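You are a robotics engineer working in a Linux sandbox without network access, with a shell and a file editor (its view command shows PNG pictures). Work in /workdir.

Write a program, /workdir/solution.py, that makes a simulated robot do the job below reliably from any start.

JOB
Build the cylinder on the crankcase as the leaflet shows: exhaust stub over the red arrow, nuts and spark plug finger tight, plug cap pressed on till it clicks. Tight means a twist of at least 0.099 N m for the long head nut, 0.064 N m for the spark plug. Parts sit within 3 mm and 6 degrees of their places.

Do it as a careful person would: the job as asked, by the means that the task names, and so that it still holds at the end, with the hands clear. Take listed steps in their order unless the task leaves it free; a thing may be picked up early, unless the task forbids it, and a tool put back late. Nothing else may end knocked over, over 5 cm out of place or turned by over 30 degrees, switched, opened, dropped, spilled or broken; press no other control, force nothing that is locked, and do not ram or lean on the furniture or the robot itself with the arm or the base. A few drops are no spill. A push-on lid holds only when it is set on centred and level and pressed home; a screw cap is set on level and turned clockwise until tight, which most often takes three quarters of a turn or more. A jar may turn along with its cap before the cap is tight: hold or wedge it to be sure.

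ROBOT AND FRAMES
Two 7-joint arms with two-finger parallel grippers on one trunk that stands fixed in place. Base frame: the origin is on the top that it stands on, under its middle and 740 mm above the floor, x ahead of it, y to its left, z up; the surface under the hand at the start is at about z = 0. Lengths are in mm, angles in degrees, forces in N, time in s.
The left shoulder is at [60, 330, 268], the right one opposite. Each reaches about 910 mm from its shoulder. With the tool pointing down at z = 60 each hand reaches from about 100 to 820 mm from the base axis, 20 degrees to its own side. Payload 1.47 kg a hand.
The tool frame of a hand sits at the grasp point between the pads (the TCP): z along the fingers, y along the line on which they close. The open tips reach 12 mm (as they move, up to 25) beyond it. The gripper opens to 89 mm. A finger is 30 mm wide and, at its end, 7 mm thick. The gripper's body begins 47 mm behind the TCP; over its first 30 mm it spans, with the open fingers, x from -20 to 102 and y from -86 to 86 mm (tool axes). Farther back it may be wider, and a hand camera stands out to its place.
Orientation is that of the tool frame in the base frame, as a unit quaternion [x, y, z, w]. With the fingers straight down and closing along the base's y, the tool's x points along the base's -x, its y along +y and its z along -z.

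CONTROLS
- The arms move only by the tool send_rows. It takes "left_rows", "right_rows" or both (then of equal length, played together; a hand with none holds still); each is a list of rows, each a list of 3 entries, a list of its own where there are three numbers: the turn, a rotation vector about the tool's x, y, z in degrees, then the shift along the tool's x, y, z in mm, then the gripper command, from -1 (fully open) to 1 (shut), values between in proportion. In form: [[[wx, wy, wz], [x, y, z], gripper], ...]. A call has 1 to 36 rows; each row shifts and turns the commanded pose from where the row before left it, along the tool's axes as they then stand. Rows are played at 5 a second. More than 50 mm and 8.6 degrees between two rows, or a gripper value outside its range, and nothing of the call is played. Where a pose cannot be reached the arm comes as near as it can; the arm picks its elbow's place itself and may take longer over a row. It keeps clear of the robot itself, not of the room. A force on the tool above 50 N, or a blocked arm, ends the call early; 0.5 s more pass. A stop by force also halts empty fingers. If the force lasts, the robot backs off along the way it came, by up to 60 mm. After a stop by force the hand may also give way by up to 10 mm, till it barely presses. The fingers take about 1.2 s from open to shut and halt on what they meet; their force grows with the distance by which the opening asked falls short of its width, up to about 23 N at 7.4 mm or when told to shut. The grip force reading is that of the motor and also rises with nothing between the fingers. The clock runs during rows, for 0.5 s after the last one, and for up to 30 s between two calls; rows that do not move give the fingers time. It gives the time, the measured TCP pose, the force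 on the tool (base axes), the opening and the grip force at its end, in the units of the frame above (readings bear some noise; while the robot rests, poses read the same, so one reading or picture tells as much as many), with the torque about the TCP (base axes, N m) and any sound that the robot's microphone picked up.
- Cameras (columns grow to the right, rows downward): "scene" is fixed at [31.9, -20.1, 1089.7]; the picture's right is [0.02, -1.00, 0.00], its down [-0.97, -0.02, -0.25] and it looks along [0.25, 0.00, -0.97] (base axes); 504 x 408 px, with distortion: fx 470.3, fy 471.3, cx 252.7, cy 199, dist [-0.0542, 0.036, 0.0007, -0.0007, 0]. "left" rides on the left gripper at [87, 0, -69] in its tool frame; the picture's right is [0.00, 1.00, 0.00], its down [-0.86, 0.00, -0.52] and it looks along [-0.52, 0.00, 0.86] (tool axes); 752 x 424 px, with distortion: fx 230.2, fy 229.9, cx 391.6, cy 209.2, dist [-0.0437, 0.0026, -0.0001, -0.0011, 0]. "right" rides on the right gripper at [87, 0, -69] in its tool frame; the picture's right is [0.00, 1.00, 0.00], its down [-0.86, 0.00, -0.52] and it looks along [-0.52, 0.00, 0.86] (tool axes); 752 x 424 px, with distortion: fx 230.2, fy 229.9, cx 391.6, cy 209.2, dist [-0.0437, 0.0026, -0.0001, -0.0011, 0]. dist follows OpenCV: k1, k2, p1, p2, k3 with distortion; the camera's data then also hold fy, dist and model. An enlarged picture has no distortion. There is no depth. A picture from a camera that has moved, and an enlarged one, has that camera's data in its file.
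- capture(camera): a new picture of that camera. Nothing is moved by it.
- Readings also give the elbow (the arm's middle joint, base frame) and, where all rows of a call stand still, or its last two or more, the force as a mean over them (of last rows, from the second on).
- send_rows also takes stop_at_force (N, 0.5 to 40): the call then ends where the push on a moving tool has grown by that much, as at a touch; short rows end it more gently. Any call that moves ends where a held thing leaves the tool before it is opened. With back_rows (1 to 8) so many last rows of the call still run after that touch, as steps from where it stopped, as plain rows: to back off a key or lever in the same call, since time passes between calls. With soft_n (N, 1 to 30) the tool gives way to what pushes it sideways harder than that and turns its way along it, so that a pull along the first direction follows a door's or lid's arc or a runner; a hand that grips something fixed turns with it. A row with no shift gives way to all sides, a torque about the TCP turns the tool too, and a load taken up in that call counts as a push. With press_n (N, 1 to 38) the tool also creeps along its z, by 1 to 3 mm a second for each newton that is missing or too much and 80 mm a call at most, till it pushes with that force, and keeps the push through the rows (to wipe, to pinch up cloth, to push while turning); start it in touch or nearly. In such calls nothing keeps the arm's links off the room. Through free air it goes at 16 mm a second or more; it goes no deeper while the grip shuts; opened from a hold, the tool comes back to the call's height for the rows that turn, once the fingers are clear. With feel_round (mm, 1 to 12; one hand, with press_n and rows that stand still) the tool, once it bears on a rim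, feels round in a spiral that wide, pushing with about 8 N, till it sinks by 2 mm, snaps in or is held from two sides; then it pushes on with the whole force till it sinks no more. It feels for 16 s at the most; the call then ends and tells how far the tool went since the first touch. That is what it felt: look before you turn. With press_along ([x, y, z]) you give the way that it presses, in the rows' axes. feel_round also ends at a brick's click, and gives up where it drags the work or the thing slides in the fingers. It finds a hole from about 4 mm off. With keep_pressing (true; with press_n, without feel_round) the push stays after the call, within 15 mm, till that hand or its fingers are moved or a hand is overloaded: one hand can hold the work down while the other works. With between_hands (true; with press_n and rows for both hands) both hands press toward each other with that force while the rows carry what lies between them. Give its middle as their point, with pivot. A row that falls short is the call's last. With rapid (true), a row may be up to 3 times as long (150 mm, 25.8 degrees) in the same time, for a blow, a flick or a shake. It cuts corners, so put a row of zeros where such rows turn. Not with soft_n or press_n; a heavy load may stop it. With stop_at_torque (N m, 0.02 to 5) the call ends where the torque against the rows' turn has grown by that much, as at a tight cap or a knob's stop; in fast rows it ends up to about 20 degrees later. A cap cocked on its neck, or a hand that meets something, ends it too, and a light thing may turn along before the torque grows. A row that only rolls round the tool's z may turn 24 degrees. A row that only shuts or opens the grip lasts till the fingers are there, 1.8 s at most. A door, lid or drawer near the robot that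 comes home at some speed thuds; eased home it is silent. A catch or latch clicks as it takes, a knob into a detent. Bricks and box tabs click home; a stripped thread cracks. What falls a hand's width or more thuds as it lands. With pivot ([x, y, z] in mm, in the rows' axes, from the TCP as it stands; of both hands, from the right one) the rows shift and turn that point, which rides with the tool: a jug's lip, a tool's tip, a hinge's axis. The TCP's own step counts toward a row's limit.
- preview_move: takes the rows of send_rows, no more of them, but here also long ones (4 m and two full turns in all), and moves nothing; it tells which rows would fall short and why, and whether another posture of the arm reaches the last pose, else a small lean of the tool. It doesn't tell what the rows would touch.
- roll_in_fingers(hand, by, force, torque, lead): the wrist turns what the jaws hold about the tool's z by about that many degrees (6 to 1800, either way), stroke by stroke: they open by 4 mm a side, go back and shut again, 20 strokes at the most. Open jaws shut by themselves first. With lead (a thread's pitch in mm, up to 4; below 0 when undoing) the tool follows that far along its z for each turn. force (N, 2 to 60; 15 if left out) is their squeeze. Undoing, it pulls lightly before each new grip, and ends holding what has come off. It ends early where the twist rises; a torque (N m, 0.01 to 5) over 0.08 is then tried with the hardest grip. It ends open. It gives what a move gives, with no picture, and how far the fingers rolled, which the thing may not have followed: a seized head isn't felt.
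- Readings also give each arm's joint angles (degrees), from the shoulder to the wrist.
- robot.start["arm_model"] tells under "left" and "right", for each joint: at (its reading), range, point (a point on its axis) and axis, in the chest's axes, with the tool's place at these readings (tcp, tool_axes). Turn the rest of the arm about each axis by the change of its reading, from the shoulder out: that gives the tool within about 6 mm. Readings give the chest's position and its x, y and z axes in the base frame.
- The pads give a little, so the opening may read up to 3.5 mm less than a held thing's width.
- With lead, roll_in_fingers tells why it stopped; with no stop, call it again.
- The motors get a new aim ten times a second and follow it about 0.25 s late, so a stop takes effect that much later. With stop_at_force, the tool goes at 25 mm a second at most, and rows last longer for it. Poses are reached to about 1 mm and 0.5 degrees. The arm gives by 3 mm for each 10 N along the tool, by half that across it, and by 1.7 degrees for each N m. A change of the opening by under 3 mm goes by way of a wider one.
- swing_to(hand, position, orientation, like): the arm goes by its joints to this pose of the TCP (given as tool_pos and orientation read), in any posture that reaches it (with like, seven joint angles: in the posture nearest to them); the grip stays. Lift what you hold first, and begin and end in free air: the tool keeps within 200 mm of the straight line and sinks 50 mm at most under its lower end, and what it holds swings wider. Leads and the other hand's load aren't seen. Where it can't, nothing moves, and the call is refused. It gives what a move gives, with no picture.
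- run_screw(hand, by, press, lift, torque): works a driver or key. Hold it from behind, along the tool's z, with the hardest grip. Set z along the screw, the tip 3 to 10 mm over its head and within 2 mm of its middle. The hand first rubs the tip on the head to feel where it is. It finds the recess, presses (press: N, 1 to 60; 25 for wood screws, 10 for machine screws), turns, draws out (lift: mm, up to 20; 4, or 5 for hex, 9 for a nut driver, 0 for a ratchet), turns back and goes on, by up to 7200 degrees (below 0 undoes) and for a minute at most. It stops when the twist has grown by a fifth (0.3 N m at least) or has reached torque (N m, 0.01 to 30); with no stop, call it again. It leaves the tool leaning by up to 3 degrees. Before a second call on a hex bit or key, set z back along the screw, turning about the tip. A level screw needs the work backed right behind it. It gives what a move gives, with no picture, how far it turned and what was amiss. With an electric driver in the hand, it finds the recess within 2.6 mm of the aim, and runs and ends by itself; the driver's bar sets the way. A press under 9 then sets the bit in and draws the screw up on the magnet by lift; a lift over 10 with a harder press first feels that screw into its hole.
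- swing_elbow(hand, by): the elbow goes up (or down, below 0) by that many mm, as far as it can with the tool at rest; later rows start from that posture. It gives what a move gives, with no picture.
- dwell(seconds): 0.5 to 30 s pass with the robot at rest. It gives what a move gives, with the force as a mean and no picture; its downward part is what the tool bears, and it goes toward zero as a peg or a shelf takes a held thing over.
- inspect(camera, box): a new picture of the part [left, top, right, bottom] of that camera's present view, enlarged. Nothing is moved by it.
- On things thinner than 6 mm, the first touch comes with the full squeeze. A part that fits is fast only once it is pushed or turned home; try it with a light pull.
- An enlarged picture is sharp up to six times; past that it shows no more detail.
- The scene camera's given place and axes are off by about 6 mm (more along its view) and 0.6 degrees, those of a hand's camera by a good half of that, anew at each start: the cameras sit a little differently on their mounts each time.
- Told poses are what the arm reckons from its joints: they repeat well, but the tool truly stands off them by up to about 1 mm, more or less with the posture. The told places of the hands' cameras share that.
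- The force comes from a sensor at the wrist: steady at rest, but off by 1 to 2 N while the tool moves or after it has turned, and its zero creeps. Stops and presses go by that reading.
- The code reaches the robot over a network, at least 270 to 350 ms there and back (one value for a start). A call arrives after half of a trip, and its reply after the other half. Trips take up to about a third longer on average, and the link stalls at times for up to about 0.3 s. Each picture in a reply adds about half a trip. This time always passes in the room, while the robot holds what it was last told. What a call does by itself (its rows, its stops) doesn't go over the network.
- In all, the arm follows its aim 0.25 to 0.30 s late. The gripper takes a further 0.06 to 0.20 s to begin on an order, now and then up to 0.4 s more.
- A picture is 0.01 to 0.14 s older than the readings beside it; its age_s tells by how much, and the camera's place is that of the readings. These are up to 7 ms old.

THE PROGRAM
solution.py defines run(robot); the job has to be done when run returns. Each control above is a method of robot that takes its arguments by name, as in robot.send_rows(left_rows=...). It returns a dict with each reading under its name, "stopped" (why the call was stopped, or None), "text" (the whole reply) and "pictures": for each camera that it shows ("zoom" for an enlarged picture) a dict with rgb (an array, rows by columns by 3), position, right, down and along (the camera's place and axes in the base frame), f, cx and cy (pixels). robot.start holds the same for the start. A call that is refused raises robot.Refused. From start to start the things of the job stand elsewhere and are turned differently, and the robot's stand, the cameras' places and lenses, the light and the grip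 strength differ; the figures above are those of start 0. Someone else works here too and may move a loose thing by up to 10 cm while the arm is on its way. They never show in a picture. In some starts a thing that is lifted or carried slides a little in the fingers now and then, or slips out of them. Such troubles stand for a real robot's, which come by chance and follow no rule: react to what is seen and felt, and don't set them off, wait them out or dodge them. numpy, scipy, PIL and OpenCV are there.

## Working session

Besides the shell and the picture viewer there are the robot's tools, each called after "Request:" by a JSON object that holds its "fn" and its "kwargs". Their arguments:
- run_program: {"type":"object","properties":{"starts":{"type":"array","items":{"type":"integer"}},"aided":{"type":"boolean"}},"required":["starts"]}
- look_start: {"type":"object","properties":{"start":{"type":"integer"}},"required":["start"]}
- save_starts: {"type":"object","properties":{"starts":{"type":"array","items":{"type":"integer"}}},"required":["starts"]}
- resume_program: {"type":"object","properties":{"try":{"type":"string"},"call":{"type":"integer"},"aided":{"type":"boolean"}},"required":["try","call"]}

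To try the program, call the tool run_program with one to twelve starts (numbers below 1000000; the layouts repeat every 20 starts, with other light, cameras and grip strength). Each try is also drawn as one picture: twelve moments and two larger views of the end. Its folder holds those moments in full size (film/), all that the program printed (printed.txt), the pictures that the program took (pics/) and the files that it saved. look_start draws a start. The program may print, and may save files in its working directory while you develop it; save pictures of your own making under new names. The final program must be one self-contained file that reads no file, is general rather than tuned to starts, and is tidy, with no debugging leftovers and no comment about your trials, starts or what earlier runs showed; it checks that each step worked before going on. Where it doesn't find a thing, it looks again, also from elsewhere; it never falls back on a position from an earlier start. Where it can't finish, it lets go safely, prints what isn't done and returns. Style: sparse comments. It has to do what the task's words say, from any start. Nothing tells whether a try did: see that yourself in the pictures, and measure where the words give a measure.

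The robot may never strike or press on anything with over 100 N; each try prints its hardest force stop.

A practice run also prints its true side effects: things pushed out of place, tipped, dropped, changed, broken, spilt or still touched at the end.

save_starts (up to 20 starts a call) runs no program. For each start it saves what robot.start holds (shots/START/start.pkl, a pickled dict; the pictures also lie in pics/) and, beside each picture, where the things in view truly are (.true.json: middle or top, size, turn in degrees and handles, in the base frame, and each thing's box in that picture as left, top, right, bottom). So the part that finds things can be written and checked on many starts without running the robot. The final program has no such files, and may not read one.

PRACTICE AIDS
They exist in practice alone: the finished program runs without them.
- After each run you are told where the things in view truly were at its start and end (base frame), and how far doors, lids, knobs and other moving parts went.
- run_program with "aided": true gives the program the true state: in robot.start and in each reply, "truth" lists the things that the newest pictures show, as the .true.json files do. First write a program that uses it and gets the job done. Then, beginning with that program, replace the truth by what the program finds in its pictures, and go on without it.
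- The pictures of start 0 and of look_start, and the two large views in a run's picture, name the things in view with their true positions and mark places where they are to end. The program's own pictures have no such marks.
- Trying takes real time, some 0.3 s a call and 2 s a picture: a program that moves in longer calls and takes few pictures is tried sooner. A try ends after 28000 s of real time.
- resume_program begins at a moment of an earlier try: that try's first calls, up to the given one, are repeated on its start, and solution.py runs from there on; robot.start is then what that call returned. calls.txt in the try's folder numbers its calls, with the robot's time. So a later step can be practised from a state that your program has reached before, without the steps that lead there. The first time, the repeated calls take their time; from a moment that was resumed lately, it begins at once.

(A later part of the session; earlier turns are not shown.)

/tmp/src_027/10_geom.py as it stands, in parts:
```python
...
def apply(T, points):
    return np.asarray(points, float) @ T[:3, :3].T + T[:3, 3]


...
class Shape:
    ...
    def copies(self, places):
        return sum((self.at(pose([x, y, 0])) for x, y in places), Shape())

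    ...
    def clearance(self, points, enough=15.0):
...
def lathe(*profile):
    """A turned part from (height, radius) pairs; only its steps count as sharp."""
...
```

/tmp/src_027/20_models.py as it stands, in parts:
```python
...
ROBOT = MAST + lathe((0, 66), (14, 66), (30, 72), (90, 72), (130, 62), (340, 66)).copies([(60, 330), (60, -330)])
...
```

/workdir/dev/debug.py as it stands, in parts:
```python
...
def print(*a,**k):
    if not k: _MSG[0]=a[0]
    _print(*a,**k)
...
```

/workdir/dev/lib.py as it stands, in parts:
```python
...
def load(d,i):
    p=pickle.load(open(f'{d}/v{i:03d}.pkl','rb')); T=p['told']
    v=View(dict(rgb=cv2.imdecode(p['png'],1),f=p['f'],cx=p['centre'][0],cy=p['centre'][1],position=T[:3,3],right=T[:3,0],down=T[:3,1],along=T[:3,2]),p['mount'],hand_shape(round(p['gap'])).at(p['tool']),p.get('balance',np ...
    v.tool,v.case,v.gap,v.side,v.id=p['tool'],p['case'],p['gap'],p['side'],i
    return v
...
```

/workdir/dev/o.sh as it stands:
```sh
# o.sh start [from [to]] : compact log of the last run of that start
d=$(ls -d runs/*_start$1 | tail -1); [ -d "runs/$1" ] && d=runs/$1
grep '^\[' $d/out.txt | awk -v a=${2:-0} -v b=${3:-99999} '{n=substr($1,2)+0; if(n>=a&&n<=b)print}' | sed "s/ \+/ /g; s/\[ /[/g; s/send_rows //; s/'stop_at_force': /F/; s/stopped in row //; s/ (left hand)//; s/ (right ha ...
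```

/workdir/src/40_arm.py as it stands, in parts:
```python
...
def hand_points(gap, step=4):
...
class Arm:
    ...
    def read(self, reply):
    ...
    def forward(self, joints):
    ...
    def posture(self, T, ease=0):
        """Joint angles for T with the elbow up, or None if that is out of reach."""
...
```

```bash
cd /workdir
for s in 243 247 249 256; do sh dev/o.sh $s | grep " sw " | awk -v s=$s '{n++; t+=$4; if($5>p)p=$5; if($6>a)a=$6; q+=$5; b+=$6} END{print s,n,"mean t",t/n,"pos mean/max",q/n,p,"ang",b/n,a}'; done; W=170 sh dev/o.sh 247 | grep -v " sw " | awk '/== take/{c++} c==1||c==2' | head -20; W=170 sh dev/o.sh 243 | grep "hold\|grasped\|put down"; W=150 sh dev/o.sh 249 | grep "grasped\|put down\|  > \| > .*short"
```

```text
243 86 mean t 1.7186 pos mean/max 0.567791 1.75 ang 0.232326 0.54
247 32 mean t 2.32187 pos mean/max 0.505625 1.28 ang 0.24125 0.53
249 81 mean t 2.07284 pos mean/max 0.511605 1.47 ang 0.207654 0.4
256 35 mean t 2.00857 pos mean/max 0.543429 0.99 ang 0.206571 0.37
[39 72s] == take spark plug [180. -108.8 13.9] y-98 t98.6 az179
[41 72s] plan right stand 39.68 [151.6 -108.5 31.5] y179 t145.0 az-1 open 29.5 -> [422.3 78.8 35.5] y109 t116.4 az109
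[50 91s] rec spark plug v23 [148.4 -108.5 9.1] 0.68 [181.8 -109.7 14.6] y-107 t99.2 az180 T[-0.2 0.5 -0.4] y89 t99
[50 91s] FAIL there is no clear way for the right arm
[50 91s] RECOVER None [102.6 -108.4 116.6] y180 t145.2 az-0 29.5 [106.5 -33.6 2.6 169.7 -36.1 61.9 -48.5]
[50 91s] == take spark plug [181.8 -109.7 14.6] y-107 t99.2 az180
[52 91s] plan right stand 42.99 [153.4 -109.5 31.8] y180 t145.0 az-0 open 29.5 -> [414.7 77.6 35.4] y89 t115.8 az89
[56 101s] rec spark plug v24 [150.2 -109.5 9.4] 0.65 [181.5 -109.8 14.5] y-90 t99.0 az180 T[0.1 0.5 -0.5] y89 t99
[56 101s] FAIL there is no clear way for the right arm
[56 101s] RECOVER None [104.9 -108.8 116.6] y180 t145.2 az-0 29.5 [106.2 -33.9 2.3 169.9 -36.4 61.8 -48.8]
[74 166s] grasped 14.7 [0. 0. 0.1] [25.6 -9.6 0. 149.4 -37.3 53.8 -51.5]
[84 187s] put down [449.4 -271.2 40.5] y120 [38.8 30.1 0.6 107.5 -38.8 92.1 151.2]
[96 208s] grasped 12.8 [0.3 0. 0.2] [17.3 -4.3 -9. 142.4 -1. 41.8 133.5]
[100 220s] put down [449.7 -61.2 9.9] y150 t0.0 [30. 9.6 4.7 125.7 -1.1 44.5 125.6]
[140 283s] grasped 30.0 [-0.1 0. -0.3] [12.4 -10.4 3.1 145.9 1.1 44.5 14.5]
[141 283s] hold v34 [75. 75.] [0.6 0.6 0.3] [-0.4 -0.1 0.1] 30.0 T[-0. -0.2 0.1] y0 t0
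[146 289s] hold v35 [75. 74.] [0.1 0. 0.1] [-0. 0.1 0. ] 30.0 T[-0.8 0.8 0.6] y0 t0
[153 303s] put down [417.4 260.1 10. ] [17.6 -10.3 -1.8 146. -1.2 44.4 16.9]
[177 342s] grasped 27.9 [0.1 0. 0.1] [76.1 27.8 2. 99. -13.2 52.3 21.4]
[178 342s] hold v37 [76. 76.] [1.5 -1. 0.2] [0.3 0.3 0. ] 27.9 T[0.2 1.4 -0.4] y-25 t9
[186 354s] hold v38 [73. 74.] [-0.1 -0.1 0.1] [-0. -0. -0.] 27.9 T[-0.3 0.6 0.1] y-90 t0
[197 375s] put down [203. 247.9 9.1] y154 t9.6 [74.9 27.6 3.3 99.1 -14. 52.9 22. ]
[208 397s] grasped 16.0 [0.4 0. 1. ] [51. -11.9 4.5 150.5 1.2 41.4 54.5]
[209 397s] hold v40 [92. 91.] [0.5 -1.1 -0. ] [0. -0. 0.] 16.0 T[-0.2 1.1 0.4] y0 t0
[216 407s] hold v41 [87. 87.] [0. 0. 0.] [-0. -0. 0.] 16.0 T[0.4 1. -0.2] y0 t0
[225 425s] put down [259.8 -41.3 17. ] [49.8 -12.6 5.7 151.1 1.9 41.2 54.1]
[58 115s] grasped 14.8 [-0.1 0. -0.2] [31.3 -2.1 1.1 148.6 -120.3 24.5 141.8]
[69 137s] put down [416.6 10.9 39. ] y-30 [21.1 18.6 -1.7 117.2 44.8 63.5 49.2]
[79 155s] grasped 12.9 [0. 0. 0.2] [42.6 13. 0.9 120.7 0. 46.2 70.7]
[83 166s] put down [451.9 -48.9 9.9] y-30 t0.0 [37.4 11.1 -1.7 123.5 0.3 45.5 65.5]
[106 215s] grasped 19.9 [-0.1 0. 0.1] [-45.7 -12.9 -0.6 152.1 25.9 68.9 -149.8]
[117 238s] put down [438.3 65.6 20.4] y28 t90.0 az-62 [26.3 21.2 -0.6 112.6 43.4 56.9 -120.3]
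[135 271s] grasped 19.6 [-0.2 0. 0.8] [24.9 21. 0.8 113.1 43.1 56.1 59.9]
[144 291s] put down [451.3 71.1 10. ] y-180 t0.0 [26.8 14. 0. 131.4 88.3 47. -136.2]
[156 311s] grasped 19.9 [-0. 0. -0.2] [44.5 24.5 1.1 104.2 -0.4 51.3 -74.3]
[160 322s] put down [451.5 41.1 10. ] y-180 t0.0 [41.4 20.5 2.2 110.2 -0.9 49.1 -76.1]
[178 358s] grasped 14.8 [0. 0. -0.2] [18. -7.3 1.5 152.9 -83.9 11.6 -78.7]
[189 379s] put down [347.2 -109.4 39.6] y60 [11.2 27.8 -0.6 107.7 30.5 92.5 -154.7]
[200 400s] grasped 12.9 [-0.1 0. 0.3] [35.6 -9.9 1.9 148.3 0.6 41.8 -84.6]
[204 411s] put down [452.3 -138.9 9.9] y60 t0.0 [28.4 3.3 -2.3 133.6 -0.1 43.1 -94.2]
[210 428s] > preview_move {} [left hand would fall short: row 7 8 9 (row 7: the arm would meet the other arm; short by 27.0 mm and 1.0 degrees; no cle
[218 449s] grasped 12.9 [0.1 0. -0.1] [57.6 32.4 25.1 95.3 -15.7 55.9 80.3]
[222 461s] put down [345.5 -110.6 9.9] y60 t0.0 [38.1 19.4 20.2 113.4 -8.8 48.7 63.4]
```

```bash
cd /workdir && for d in runs/027* runs/020*; do n=$(grep -c preview_move $d/out.txt); [ $n -gt 0 ] && echo $d $n $(grep preview_move $d/out.txt | sed 's/.*would meet the //; s/;.*another posture.*/ AP/; s/;.*no clear.*/ NO/; s/.*joint.*/J/' | cut -c1-30 | sort | uniq -c | tr '\n' ' '); done; W=200 sh dev/o.sh 236 | grep -A1 preview | cut -c1-170 | head -12; python3 - <<'EOF'
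exec(open('dev/lib.py').read())
L=[x for s in (241,242) for x in pickle.load(open(f'runs/029_start{s}/lim.pkl','rb')) if x[1]==22 and x[2][1,3]<-150]
for prof,dx in (((0,66),(14,66),(30,72),(90,72),(130,62),(340,66)),0),(((0,65),(14,70),(30,77),(90,78),(130,62),(270,62),(300,82),(650,82)),0),(((0,60),(16,66),(32,73),(90,74),(130,56),(270,56),(300,76),(650,76)),6):
    G=lathe(*prof).copies([(60+dx,-330)])
    c=[(G.clearance(apply(T,hand_points(22)[0]),99),G.clearance(apply(T,hand_points(22)[1]),99),r) for _,o,T,r,_,_ in L]
    print('fail',np.sort([round(min(a,b)) for a,b,r in c if r])); print('ok',np.sort([round(min(a,b)) for a,b,r in c if not r])[:16])
a=Arm(type('R',(),dict(start=pickle.load(open('shots/0/start.pkl','rb')))),'right'); q=a.posture(a.behind); print(q,a.forward(q)[1])
EOF
```

```text
runs/027_start220 186 4 J 1 other arm AP 145 robot's body AP 36 robot's body NO
runs/027_start221 13 1 [255 618s] > preview_move {} 1 [256 618s] > preview_move {} 1 [259 626s] > preview_move {} 1 [260 626s] > preview_move {} 1 [261 626s] > preview_move {} 1 [262 626s] > preview_move {} 1 [263 626s] > preview_move {} 1 [264 626s] > preview_move {} 1 [265 626s] > preview_move {} 1 [266 626s] > preview_move {} 1 [267 626s] > preview_move {} 1 [268 626s] > preview_move {} 1 [269 626s] > preview_move {}
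runs/027_start228 1 1 other arm AP
runs/027_start235 2 1 other arm NO 1 robot's body NO
runs/027_start236 6 1 [313 1025s] > preview_move { 1 other arm AP 3 robot's body AP 1 robot's body NO
runs/027_start239 13 1 [202 475s] > preview_move {} 1 [203 475s] > preview_move {} 1 [206 483s] > preview_move {} 1 [207 483s] > preview_move {} 1 [208 483s] > preview_move {} 1 [209 483s] > preview_move {} 1 [210 483s] > preview_move {} 1 [211 483s] > preview_move {} 1 [212 483s] > preview_move {} 1 [213 483s] > preview_move {} 1 [214 483s] > preview_move {} 1 [215 483s] > preview_move {} 1 [216 483s] > preview_move {}
runs/020_start60 66 1 [286 590s] > preview_move {} 1 [287 590s] > preview_move {} 1 [288 590s] > preview_move {} 1 [289 590s] > preview_move {} 55 other arm AP 7 robot's body NO
runs/020_start61 8 1 [220 569s] > preview_move {} 1 [223 578s] > preview_move {} 1 [224 578s] > preview_move {} 1 [225 578s] > preview_move {} 1 [226 578s] > preview_move {} 1 [227 578s] > preview_move {} 1 [228 578s] > preview_move {} 1 [229 578s] > preview_move {}
runs/020_start68 135 1 [320 651s] > preview_move {} 1 [321 651s] > preview_move {} 1 [322 651s] > preview_move {} 1 [323 651s] > preview_move {} 1 [324 651s] > preview_move {} 1 [325 651s] > preview_move {} 1 [326 651s] > preview_move {} 1 [327 651s] > preview_move {} 1 [328 651s] > preview_move {} 1 [329 651s] > preview_move {} 1 [330 651s] > preview_move {} 1 [331 651s] > preview_move {} 1 [332 651s] > preview_move {} 1 [333 651s] > preview_move {} 1 [334 651s] > preview_move {} 1 [335 651s] > preview_move {} 1 [336 651s] > preview_move {} 1 [337 651s] > preview_move {} 1 [338 651s] > preview_move {} 1 [339 651s] > preview_move {} 1 [340 651s] > preview_move {} 1 [341 651s] > preview_move {} 1 [342 651s] > preview_move {} 1 [343 651s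] > preview_move {} 1 [344 651s] > preview_move {} 1 [345 651s] > preview_move {} 1 [346 651s] > preview_move {} 1 [347 651s] > preview_move {} 1 [348 651s] > preview_move {} 1 [349 651s] > preview_move {} 1 [350 651s] > preview_move {} 1 [351 651s] > preview_move {} 1 [352 651s] > preview_move {} 1 [353 651s] > preview_move {} 98 other arm AP 3 other arm NO
runs/020_start72 61 1 [396 1238s] > preview_move { 1 [397 1238s] > preview_move { 1 [398 1238s] > preview_move { 1 [399 1238s] > preview_move { 1 [400 1238s] > preview_move { 1 [401 1238s] > preview_move { 1 [402 1238s] > preview_move { 1 [403 1238s] > preview_move { 1 [404 1238s] > preview_move { 1 [405 1238s] > preview_move { 1 [406 1238s] > preview_move { 1 [407 1238s] > preview_move { 1 [408 1238s] > preview_move { 1 [409 1238s] > preview_move { 1 [410 1238s] > preview_move { 1 [411 1238s] > preview_move { 1 [412 1238s] > preview_move { 1 [413 1238s] > preview_move { 1 [414 1238s] > preview_move { 1 [415 1238s] > preview_move { 1 [416 1238s] > preview_move { 1 [417 1238s] > preview_move { 1 [418 1238s] > preview_move { 1 [419 1238s] > preview_move { 1 [420 1238s] > preview_move { 1 [421 1238s] > preview_move { 1 [422 1238s] > preview_move { 1 [423 1238s] > preview_move { 1 [424 1238s] > preview_move { 1 [425 1238s] > preview_move { 1 [426 1238s] > preview_move { 1 [427 1238s] > preview_move { 1 [428 1238s] > preview_move { 1 [429 1238s] > preview_move { 1 [430 1238s] > preview_move { 1 [431 1238s] > preview_move { 1 [432 1238s] > preview_move { 1 [433 1238s] > preview_move { 1 [434 1238s] > preview_move { 1 [435 1238s] > preview_move { 21 other arm AP
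runs/020_start76 60 1 [426 1080s] > preview_move { 1 [427 1080s] > preview_move { 1 [428 1080s] > preview_move { 1 [429 1080s] > preview_move { 54 other arm AP 2 robot's body NO
runs/020_start77 1 1 other arm AP
runs/020_start79 8 1 [186 459s] > preview_move {} 1 [187 459s] > preview_move {} 1 [188 459s] > preview_move {} 1 [189 459s] > preview_move {} 1 [190 459s] > preview_move {} 1 [191 459s] > preview_move {} 1 [192 459s] > preview_move {} 1 [193 459s] > preview_move {}
[43 75s] > preview_move {} ["right hand would fall short: row 5 6 (row 5: the arm would meet the robots body; short by 16.0 mm and 0.0 degrees; no clear posture reaches t
[46 75s] plan right stand 63.55 [177.5 -335.4 40.6] y-0 t143.0 az-180 open 24 -> [371.5 -370. 40.5] y-0 t143.0 az180
--
[54 96s] > preview_move {} ["right hand would fall short: row 5 (row 5: the arm would meet the robots body; short by 15.0 mm and 0.0 degrees; another posture of the arm r
[55 96s] > preview_move {} ["right hand would fall short: row 5 6 (row 5: the arm would meet the robots body; short by 5.0 mm and 0.0 degrees; another posture of the arm 
[57 96s] plan right stand 73.53 [177.1 -333.6 40.6] y-0 t143.0 az180 open 24 -> [371.5 -370. 40.5] y-0 t143.0 az180
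--
[93 225s] > preview_move {} ["left hand would fall short: row 3 4 (row 3: the arm would meet the robots body; short by 19.0 mm and 0.0 degrees; another posture of the arm
[94 225s] plan left stand 127.28 [117.6 -253.1 28.7] y60 t160.0 az-120 open 24 -> [300.7 -141.7 39.5] y-60 t160.0 az120
--
[255 623s] > preview_move {} [left hand would fall short: row 1 (row 1: the arm would meet the other arm; short by 39.0 mm and 0.0 degrees; another posture of the arm rea
[255 623s] plan left fit 23.26 [208.9 -305.2 38. ] y0 open 28 -> [220. -39.1 185. ] y15
fail [-16 -15  -2  -1   0   0   1   1   1   2   3   3   3   3   4   5   5   5   5   5   5   5   5   5   5   5   5   6   6   7   7   7   7   7   7   7   7   8   8   8   8   8
   8   8   8   8   9   9   9]
ok [-23  -7  -5  -4  -4  -4  -2  -2  -2  -2  -1  -1   0   0   2   3]
fail [-16 -15  -6  -5  -4  -4  -4  -3  -3  -2  -2  -1  -1  -1  -1  -1  -1   0   0   0   0   0   0   0   0   0   1   1   1   1   2   2   2   2   2   2   2   2   2   3   3   3
   4   4   4   4   4   4   5]
ok [-22 -10  -8  -8  -8  -8  -7  -6  -6  -6  -6  -3  -2  -1   1   1]
fail [-15 -15  -6  -5  -5  -5  -4  -3  -3  -3  -2  -2  -2  -2  -2  -2  -2  -1  -1  -1  -1  -1  -1  -1   0   0   0   0   0   0   0   0   0   0   1   1   1   1   1   1   1   2
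   2   2   2   2   2   2   3]
ok [-21 -10 -10 -10  -9  -8  -8  -7  -7  -6  -5  -2  -1   0   0   0]
[-159.93  -11.67    0.     75.38    0.    116.31    0.12] [[  60.13 -329.88  268.  ]
 [  60.13 -329.88  268.  ]
 [ 115.78 -309.53  554.99]
 [  67.52 -327.17  565.61]
 [-188.68 -420.88  786.83]
 [-188.68 -420.88  786.83]
 [-260.   -447.    689.79]]
```

```bash
cd /workdir && wc -l src/*.py && cat src/10_geom.py src/20_models.py
```

```text
  243 src/10_geom.py
   70 src/20_models.py
  256 src/30_vision.py
  265 src/40_arm.py
  147 src/50_parts.py
  173 src/60_scene.py
  187 src/70_plan.py
  531 src/80_job.py
 1872 total
"""Builds the cylinder on the crankcase with two arms and their hand cameras."""
import re
from collections import namedtuple
from contextlib import suppress
from functools import cached_property, lru_cache
from itertools import product

import cv2
import numpy as np
from scipy.optimize import least_squares
from scipy.spatial.transform import Rotation

X, Y, Z = np.eye(3)


# Geometry. A pose is a 4 x 4 matrix; lengths are in mm, angles in degrees.

def unit(v):
    v = np.asarray(v, float)
    return v / np.maximum(np.linalg.norm(v, axis=-1, keepdims=True), 1e-9)


def norm(v):
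    return float(np.linalg.norm(v))


def wrap(angle, period=360):
    return (angle + period / 2) % period - period / 2


def ramp(value, none, full):
    return np.clip((value - none) / (full - none), 0, 1)


def best_of(found):
    return max(found, key=lambda pair: pair[0])


def pose(place=(0, 0, 0), turn=(0, 0, 0)):
    T = np.eye(4)
    T[:3, :3] = Rotation.from_rotvec(np.radians(turn)).as_matrix()
    T[:3, 3] = place
    return T


def spin(axis, angle):
    return pose(turn=axis * angle)


def placed(T, place):
    T = T.copy()
    T[:3, 3] = place
    return T


def shifted(T, by):
    return placed(T, T[:3, 3] + by)


def apply(T, points):
    return np.asarray(points, float) @ T[:3, :3].T + T[:3, 3]


def inv(T):
    return np.linalg.inv(T)


def turn_of(T):
    return Rotation.from_matrix(T[:3, :3]).as_rotvec(degrees=True)


def heading(v):
    return float(np.degrees(np.arctan2(v[1], v[0])))


def angle_between(a, b):
    return float(np.degrees(np.arccos(np.clip(unit(a) @ unit(b), -1, 1))))


def tilt_of(T):
    return angle_between(T[:3, 2], Z)


def pointed(T, axis=Z):
    """T, turned the shortest way until its z lies along the axis."""
    return placed(spin(unit(np.cross(T[:3, 2], axis)), angle_between(T[:3, 2], axis)) @ T, T[:3, 3])


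def apart(A, B):
    return norm((A - B)[:3, 3]), norm(turn_of(inv(A) @ B))


def near(A, B, distance, angle):
    return norm((A - B)[:3, 3]) < distance and apart(A, B)[1] < angle


def between(A, B, share):
    return placed(A @ pose(turn=turn_of(inv(A) @ B) * share), A[:3, 3] + (B - A)[:3, 3] * share)


def stepped(poses, step, turn):
    way = [poses[0]]
    for A, B in zip(poses, poses[1:]):
        count = int(max(np.divide(apart(A, B), (step, turn)))) + 1
        way += [between(A, B, (k + 1) / count) for k in range(count)]
    return way


def hand_down(place, facing, lean=0):
    """Tool pose with the camera on the side given by facing; lean lifts that side."""
    return pose(place) @ spin(Z, facing) @ spin(X, 180) @ spin(Y, lean)


def ring(radius, sides=32):
    a = np.arange(sides) * 2 * np.pi / sides
    return radius * np.c_[np.cos(a), np.sin(a)]


def lattice(*lines):
    return np.stack(np.meshgrid(*lines, indexing='ij'), -1).astype(float)


def oblong(hx, hy, corner=0):
    a = np.radians(np.linspace(0, 90, 6 if corner else 1))
    return np.vstack([np.c_[sx * (hx - corner) + corner * np.cos(a + k * np.pi / 2),
                            sy * (hy - corner) + corner * np.sin(a + k * np.pi / 2)]
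                      for k, (sx, sy) in enumerate(((1, 1), (-1, 1), (-1, -1), (1, -1)))])


class Shape:
    """Convex solids, and edges as rows of (start, end, normal, other normal)."""

    def __init__(self, solids=(), edges=np.zeros((0, 4, 3)), sharp=np.zeros(0, bool)):
        self.solids, self.edges, self.sharp = list(solids), edges, sharp
        self.samples = {}

    def __add__(self, other):
        return Shape(self.solids + other.solids, np.vstack([self.edges, other.edges]),
                     np.r_[self.sharp, other.sharp])

    def at(self, T):
        R = T[:3, :3].T
        solids = [(apply(T, corners), normals @ R, offsets + normals @ R @ T[:3, 3])
                  for corners, normals, offsets in self.solids]
        edges = self.edges @ R
        edges[:, :2] += T[:3, 3]
        return Shape(solids, edges, self.sharp)

    def copies(self, places):
        return sum((self.at(pose([x, y, 0])) for x, y in places), Shape())

    def plain(self):
        return Shape(self.solids)

    def corners(self):
        return np.vstack([solid[0] for solid in self.solids])

    def hides(self, points, eye):
        hidden = np.zeros(len(points), bool)
        rays = unit(eye - points)
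        length = np.linalg.norm(eye - points, axis=1)
        for _, normals, offsets in self.solids:
            slope = rays @ normals.T + 1e-9
            t = (offsets - 0.08 - points @ normals.T) / slope
            enter = np.where(slope < 0, t, 0).max(1).clip(0)
            hidden |= enter < np.minimum(np.where(slope > 0, t, 1e9).min(1), length)
        return hidden

    @cached_property
    def bounds(self):
        return np.array([[corners.min(0), corners.max(0)] for corners, _, _ in self.solids]).reshape(-1, 2, 3)

    def clearance(self, points, enough=15.0):
        low, high = self.bounds[:, 0] - enough, self.bounds[:, 1] + enough
        for k in np.flatnonzero(((low < points.max(0)) & (high > points.min(0))).all(1)):
            close = points[((points > low[k]) & (points < high[k])).all(1)]
            if len(close):
                _, normals, offsets = self.solids[k]
                enough = min(enough, (close @ normals.T - offsets).max(1).min())
        return enough

    def side_clearance(self, points, enough):
        """The room between the points and the walls of those solids that rise above them."""
        for top, (_, normals, offsets) in zip(self.bounds[:, 1, 2], self.solids):
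            low = points[points[:, 2] < top - 0.5]
            enough = (low @ normals[:-2].T - offsets[:-2]).max(1).min(initial=enough)
        return enough

    def tops(self, places):
        tops = np.zeros(len(places))
        for top, (_, normals, offsets) in zip(self.bounds[:, 1, 2], self.solids):
            inside = (np.c_[places, np.full(len(places), top - 0.01)] @ normals.T <= offsets).all(1)
            tops[inside] = np.maximum(tops[inside], top)
        return tops

    def outline(self, eye, step):
        """Points and tangents of the edges that show from eye."""
        if step not in self.samples:
            along = self.edges[:, 1] - self.edges[:, 0]
            ends = np.r_[0, np.cumsum(np.linalg.norm(along, axis=1))]
            s = np.arange(step / 2, ends[-1], step)
            k = np.searchsorted(ends, s) - 1
            tangents = unit(along)[k]
            self.samples[step] = k, self.edges[k, 0] + tangents * (s - ends[k])[:, None], tangents
        k, points, tangents = self.samples[step]
        front = np.einsum('ijk,ik->ij', self.edges[:, 2:], eye - self.edges[:, 0]) > 0
        shows = np.where(self.sharp, front.any(1), front[:, 0] != front[:, 1])[k]
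        shows[shows] = ~self.hides(points[shows], eye)
        return points[shows], tangents[shows]


def prism(section, low, high, taper=1.0, rim=True):
    n = len(section)
    a, b = np.c_[section, np.full(n, low)], np.c_[section * taper, np.full(n, high)]
    a2, b2 = np.roll(a, -1, 0), np.roll(b, -1, 0)
    side, up = unit(np.cross(a2 - a, b - a)), np.tile(Z, (n, 1))
    edges = np.vstack([np.stack([a, a2, side, -up], 1), np.stack([b, b2, side, up], 1),
                       np.stack([a, b, side, np.roll(side, 1, 0)], 1)])
    solid = np.vstack([a, b]), np.vstack([side, Z, -Z]), np.r_[(side * a).sum(1), high, -low]
    return Shape([solid], edges, np.repeat([rim, rim, n <= 6], n))


def box(x0, x1, y0, y1, z0, z1):
    return prism(np.array([[x1, y1], [x0, y1], [x0, y0], [x1, y0]], float), z0, z1)


def lathe(*profile):
    """A turned part from (height, radius) pairs; only its steps count as sharp."""
    shape = Shape()
    for k, ((z0, r0), (z1, r1)) in enumerate(zip(profile, profile[1:])):
        if z1 > z0:
            piece = prism(ring(r0), z0, z1, r1 / r0)
            piece.sharp[:32] = k == 0 or profile[k - 1][0] == z0
            piece.sharp[32:64] = k + 2 == len(profile) or profile[k + 2][0] == z1
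            shape += piece
    return shape


def drawn(loop, height, normal=Z, closed=True):
    a = np.c_[loop, np.full(len(loop), height)]
    n = np.tile(normal, (len(a), 1))
    edges = np.stack([a, np.roll(a, -1, 0), n, n], 1)[:len(a) - (not closed)]
    return Shape((), edges, np.ones(len(edges), bool))


# The things of the job. The crankcase's frame lies on the table, its arrow pointing along -x.

STUDS = np.array([[-29, 29], [29, -29], [29, 29], [-29, -29]], float)
BOARD_TOP, RAIL_TOP, PLATE_TOP, DECK, STUD_TOP = 10.0, 17.0, 20.0, 72.0, 176.0
ARROW = np.array([[-57, 15], [-70, 0], [-57, -15]], float)

PLATE = prism(oblong(72, 70), BOARD_TOP, PLATE_TOP) + drawn(ARROW, PLATE_TOP + 0.3)
STUD = lathe((DECK, 4), (STUD_TOP - 1.5, 4), (STUD_TOP, 2.6)) + prism(ring(4.1), 159.9, 160.1)
CASTING = (STUD.copies(STUDS)
           + prism(oblong(55, 46), PLATE_TOP, 30).plain()
           + prism(oblong(50, 40), 30, 64, np.array([0.8, 1])).plain()
           + box(-14, 14, -64, 64, 26, 52).plain()
           + prism(oblong(40, 40, 11), 64, DECK).plain() + drawn(oblong(40, 40, 11), DECK)
           + drawn(ring(23), DECK) + drawn(ring(6.2), DECK).copies(STUDS[:2])
           + lathe((DECK, 20), (103, 20), (107, 17)))
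CRANKCASE = PLATE + CASTING
WASHER_RESTS, GASKET_RESTS = [(-40, -130 - 55 * k) for k in range(4)], [(-17, 305), (110, 305)]
BOARD = (box(-88, 180, -390, 390, 0, BOARD_TOP) + box(-15, 15, -3.8, 3.8, 0, RAIL_TOP).copies(WASHER_RESTS)
         + box(-32, 32, -2.5, 2.5, 0, RAIL_TOP).copies([(0, 17), (0, -17)]).copies(GASKET_RESTS))
HOLDERS = (box(81, 111, -261, -231, 0, 23) + prism(ring(3.5, 8), 0, 16).copies([(95, -133), (95, -187)])
           + prism(ring(6, 8), 0, 21).copies([(95, -310)]))
LEAFLET = prism(np.array([[-2.0, 0], [200, 0], [149, 265], [-2, 5]]), -210, 210).at(spin(X, 90))
WALL_AND_BINS = box(435, 600, -900, 900, 0, 900) + box(-330, 210, -900, -560, 0, 110) + box(-115, 205, 475, 800, 0, 110)
TABLE = box(-300, 1000, -1000, 1000, -100, 0)
MAST = box(-40, 76, -29, 29, 78, 104) + prism(ring(53, 12), 0, 80) + box(-75, 10, -18, 18, 100, 900)
ROBOT = MAST + lathe((0, 66), (14, 66), (30, 72), (90, 72), (130, 62), (340, 66)).copies([(60, 330), (60, -330)])


def eared_ring():
    a = np.radians(np.linspace(-90, 90, 13))
    b = np.radians(np.linspace(16.9, 73.1, 8))
    quarter = np.vstack([np.c_[41 + 9 * np.cos(a), 9 * np.sin(a)], 31 * np.c_[np.cos(b), np.sin(b)]])
    return np.vstack([quarter @ spin(Z, -45 - 90 * k)[:2, :2] for k in range(4)])


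def bore(radius, low, high):
    return drawn(ring(radius), high) + drawn(ring(radius), low, -Z)


def head_fins():
    half = Shape()
    for y, x0, x1 in ((4, 18, 42.5), (-4, 18, 42.5), (11.7, 15.3, 42.5), (-11.7, 15.3, 42.5),
                      (20, -21, 21), (27.4, -19, 19), (35, -20, 20), (42, -26.5, 26.5)):
        half += box(x0, x1, y - 1, y + 1, 11.7, 23).plain()
        half += drawn(oblong((x1 - x0) / 2, 1) + [(x0 + x1) / 2, y], 23)
    return half + half.at(spin(Z, 180))


DOWEL = lathe((0.1, 5.2), (13.9, 5.2)) + bore(4.4, 0, 14)
WASHER = lathe((0, 8), (1.6, 8)).plain() + bore(8, 0, 1.6) + bore(4.3, 0, 1.6)
NUT = prism(ring(7.2, 6), 0.1, 19.9) + bore(3.7, 0, 20)
PLUG = (lathe((0, 6.7), (11, 6.7), (11, 9.9), (13, 9.9), (13.1, 9.2), (16.8, 9.2))
        + prism(ring(11.9, 6), 16.8, 25.4)
        + lathe((25.4, 9.6), (27.8, 9.4), (27.8, 6), (54, 5.9), (54, 2.4), (58, 2.4), (60, 3.15), (64, 2.2)))
CAP = (lathe((0, 10.4), (11.9, 10.4), (12.3, 9.5), (12.3, 9.5), (39.6, 9.5), (41.5, 10.3), (47.4, 9.5),
             (50.5, 6.5), (50.5, 6.5), (55.6, 6.5)) + drawn(ring(3.4), 55.6))
BASE_GASKET = (prism(oblong(40, 40, 11), 0, 1).plain() + drawn(oblong(40, 40, 11), 1)
               + drawn(ring(23), 1) + drawn(ring(6.2), 1).copies(STUDS))
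HEAD_GASKET = ((prism(ring(31), 0, 1) + prism(ring(9), 0, 1).copies(STUDS)).plain()
               + drawn(eared_ring(), 1) + drawn(ring(20.8), 1) + drawn(ring(4.7), 1).copies(STUDS))
STUB = lathe((42, 14), (52, 14), (52, 16), (60, 16)) + drawn(ring(10.8), 60)
STUB = STUB.at(pose([0, 0, 25.4], -90 * Y))
FINS = ((prism(oblong(40, 40, 12.5), 0, 42, 45 / 40) + prism(oblong(45, 45, 14), 42, 66)).plain()
        + drawn(oblong(44.8, 44.8, 14), 66) + drawn(ring(20.3), 66) + drawn(ring(27), 66)
        + (drawn(ring(5.9), 66) + drawn(ring(8.1), 66)).copies(STUDS))
BARREL = FINS + STUB
HEAD = (prism(oblong(43.7, 43.7, 13.7), 0, 11.7) + drawn(ring(7.5), 11.7) + head_fins()
        + (prism(ring(9.8), 11.7, 24) + drawn(ring(4.5), 24)).copies(STUDS))
```

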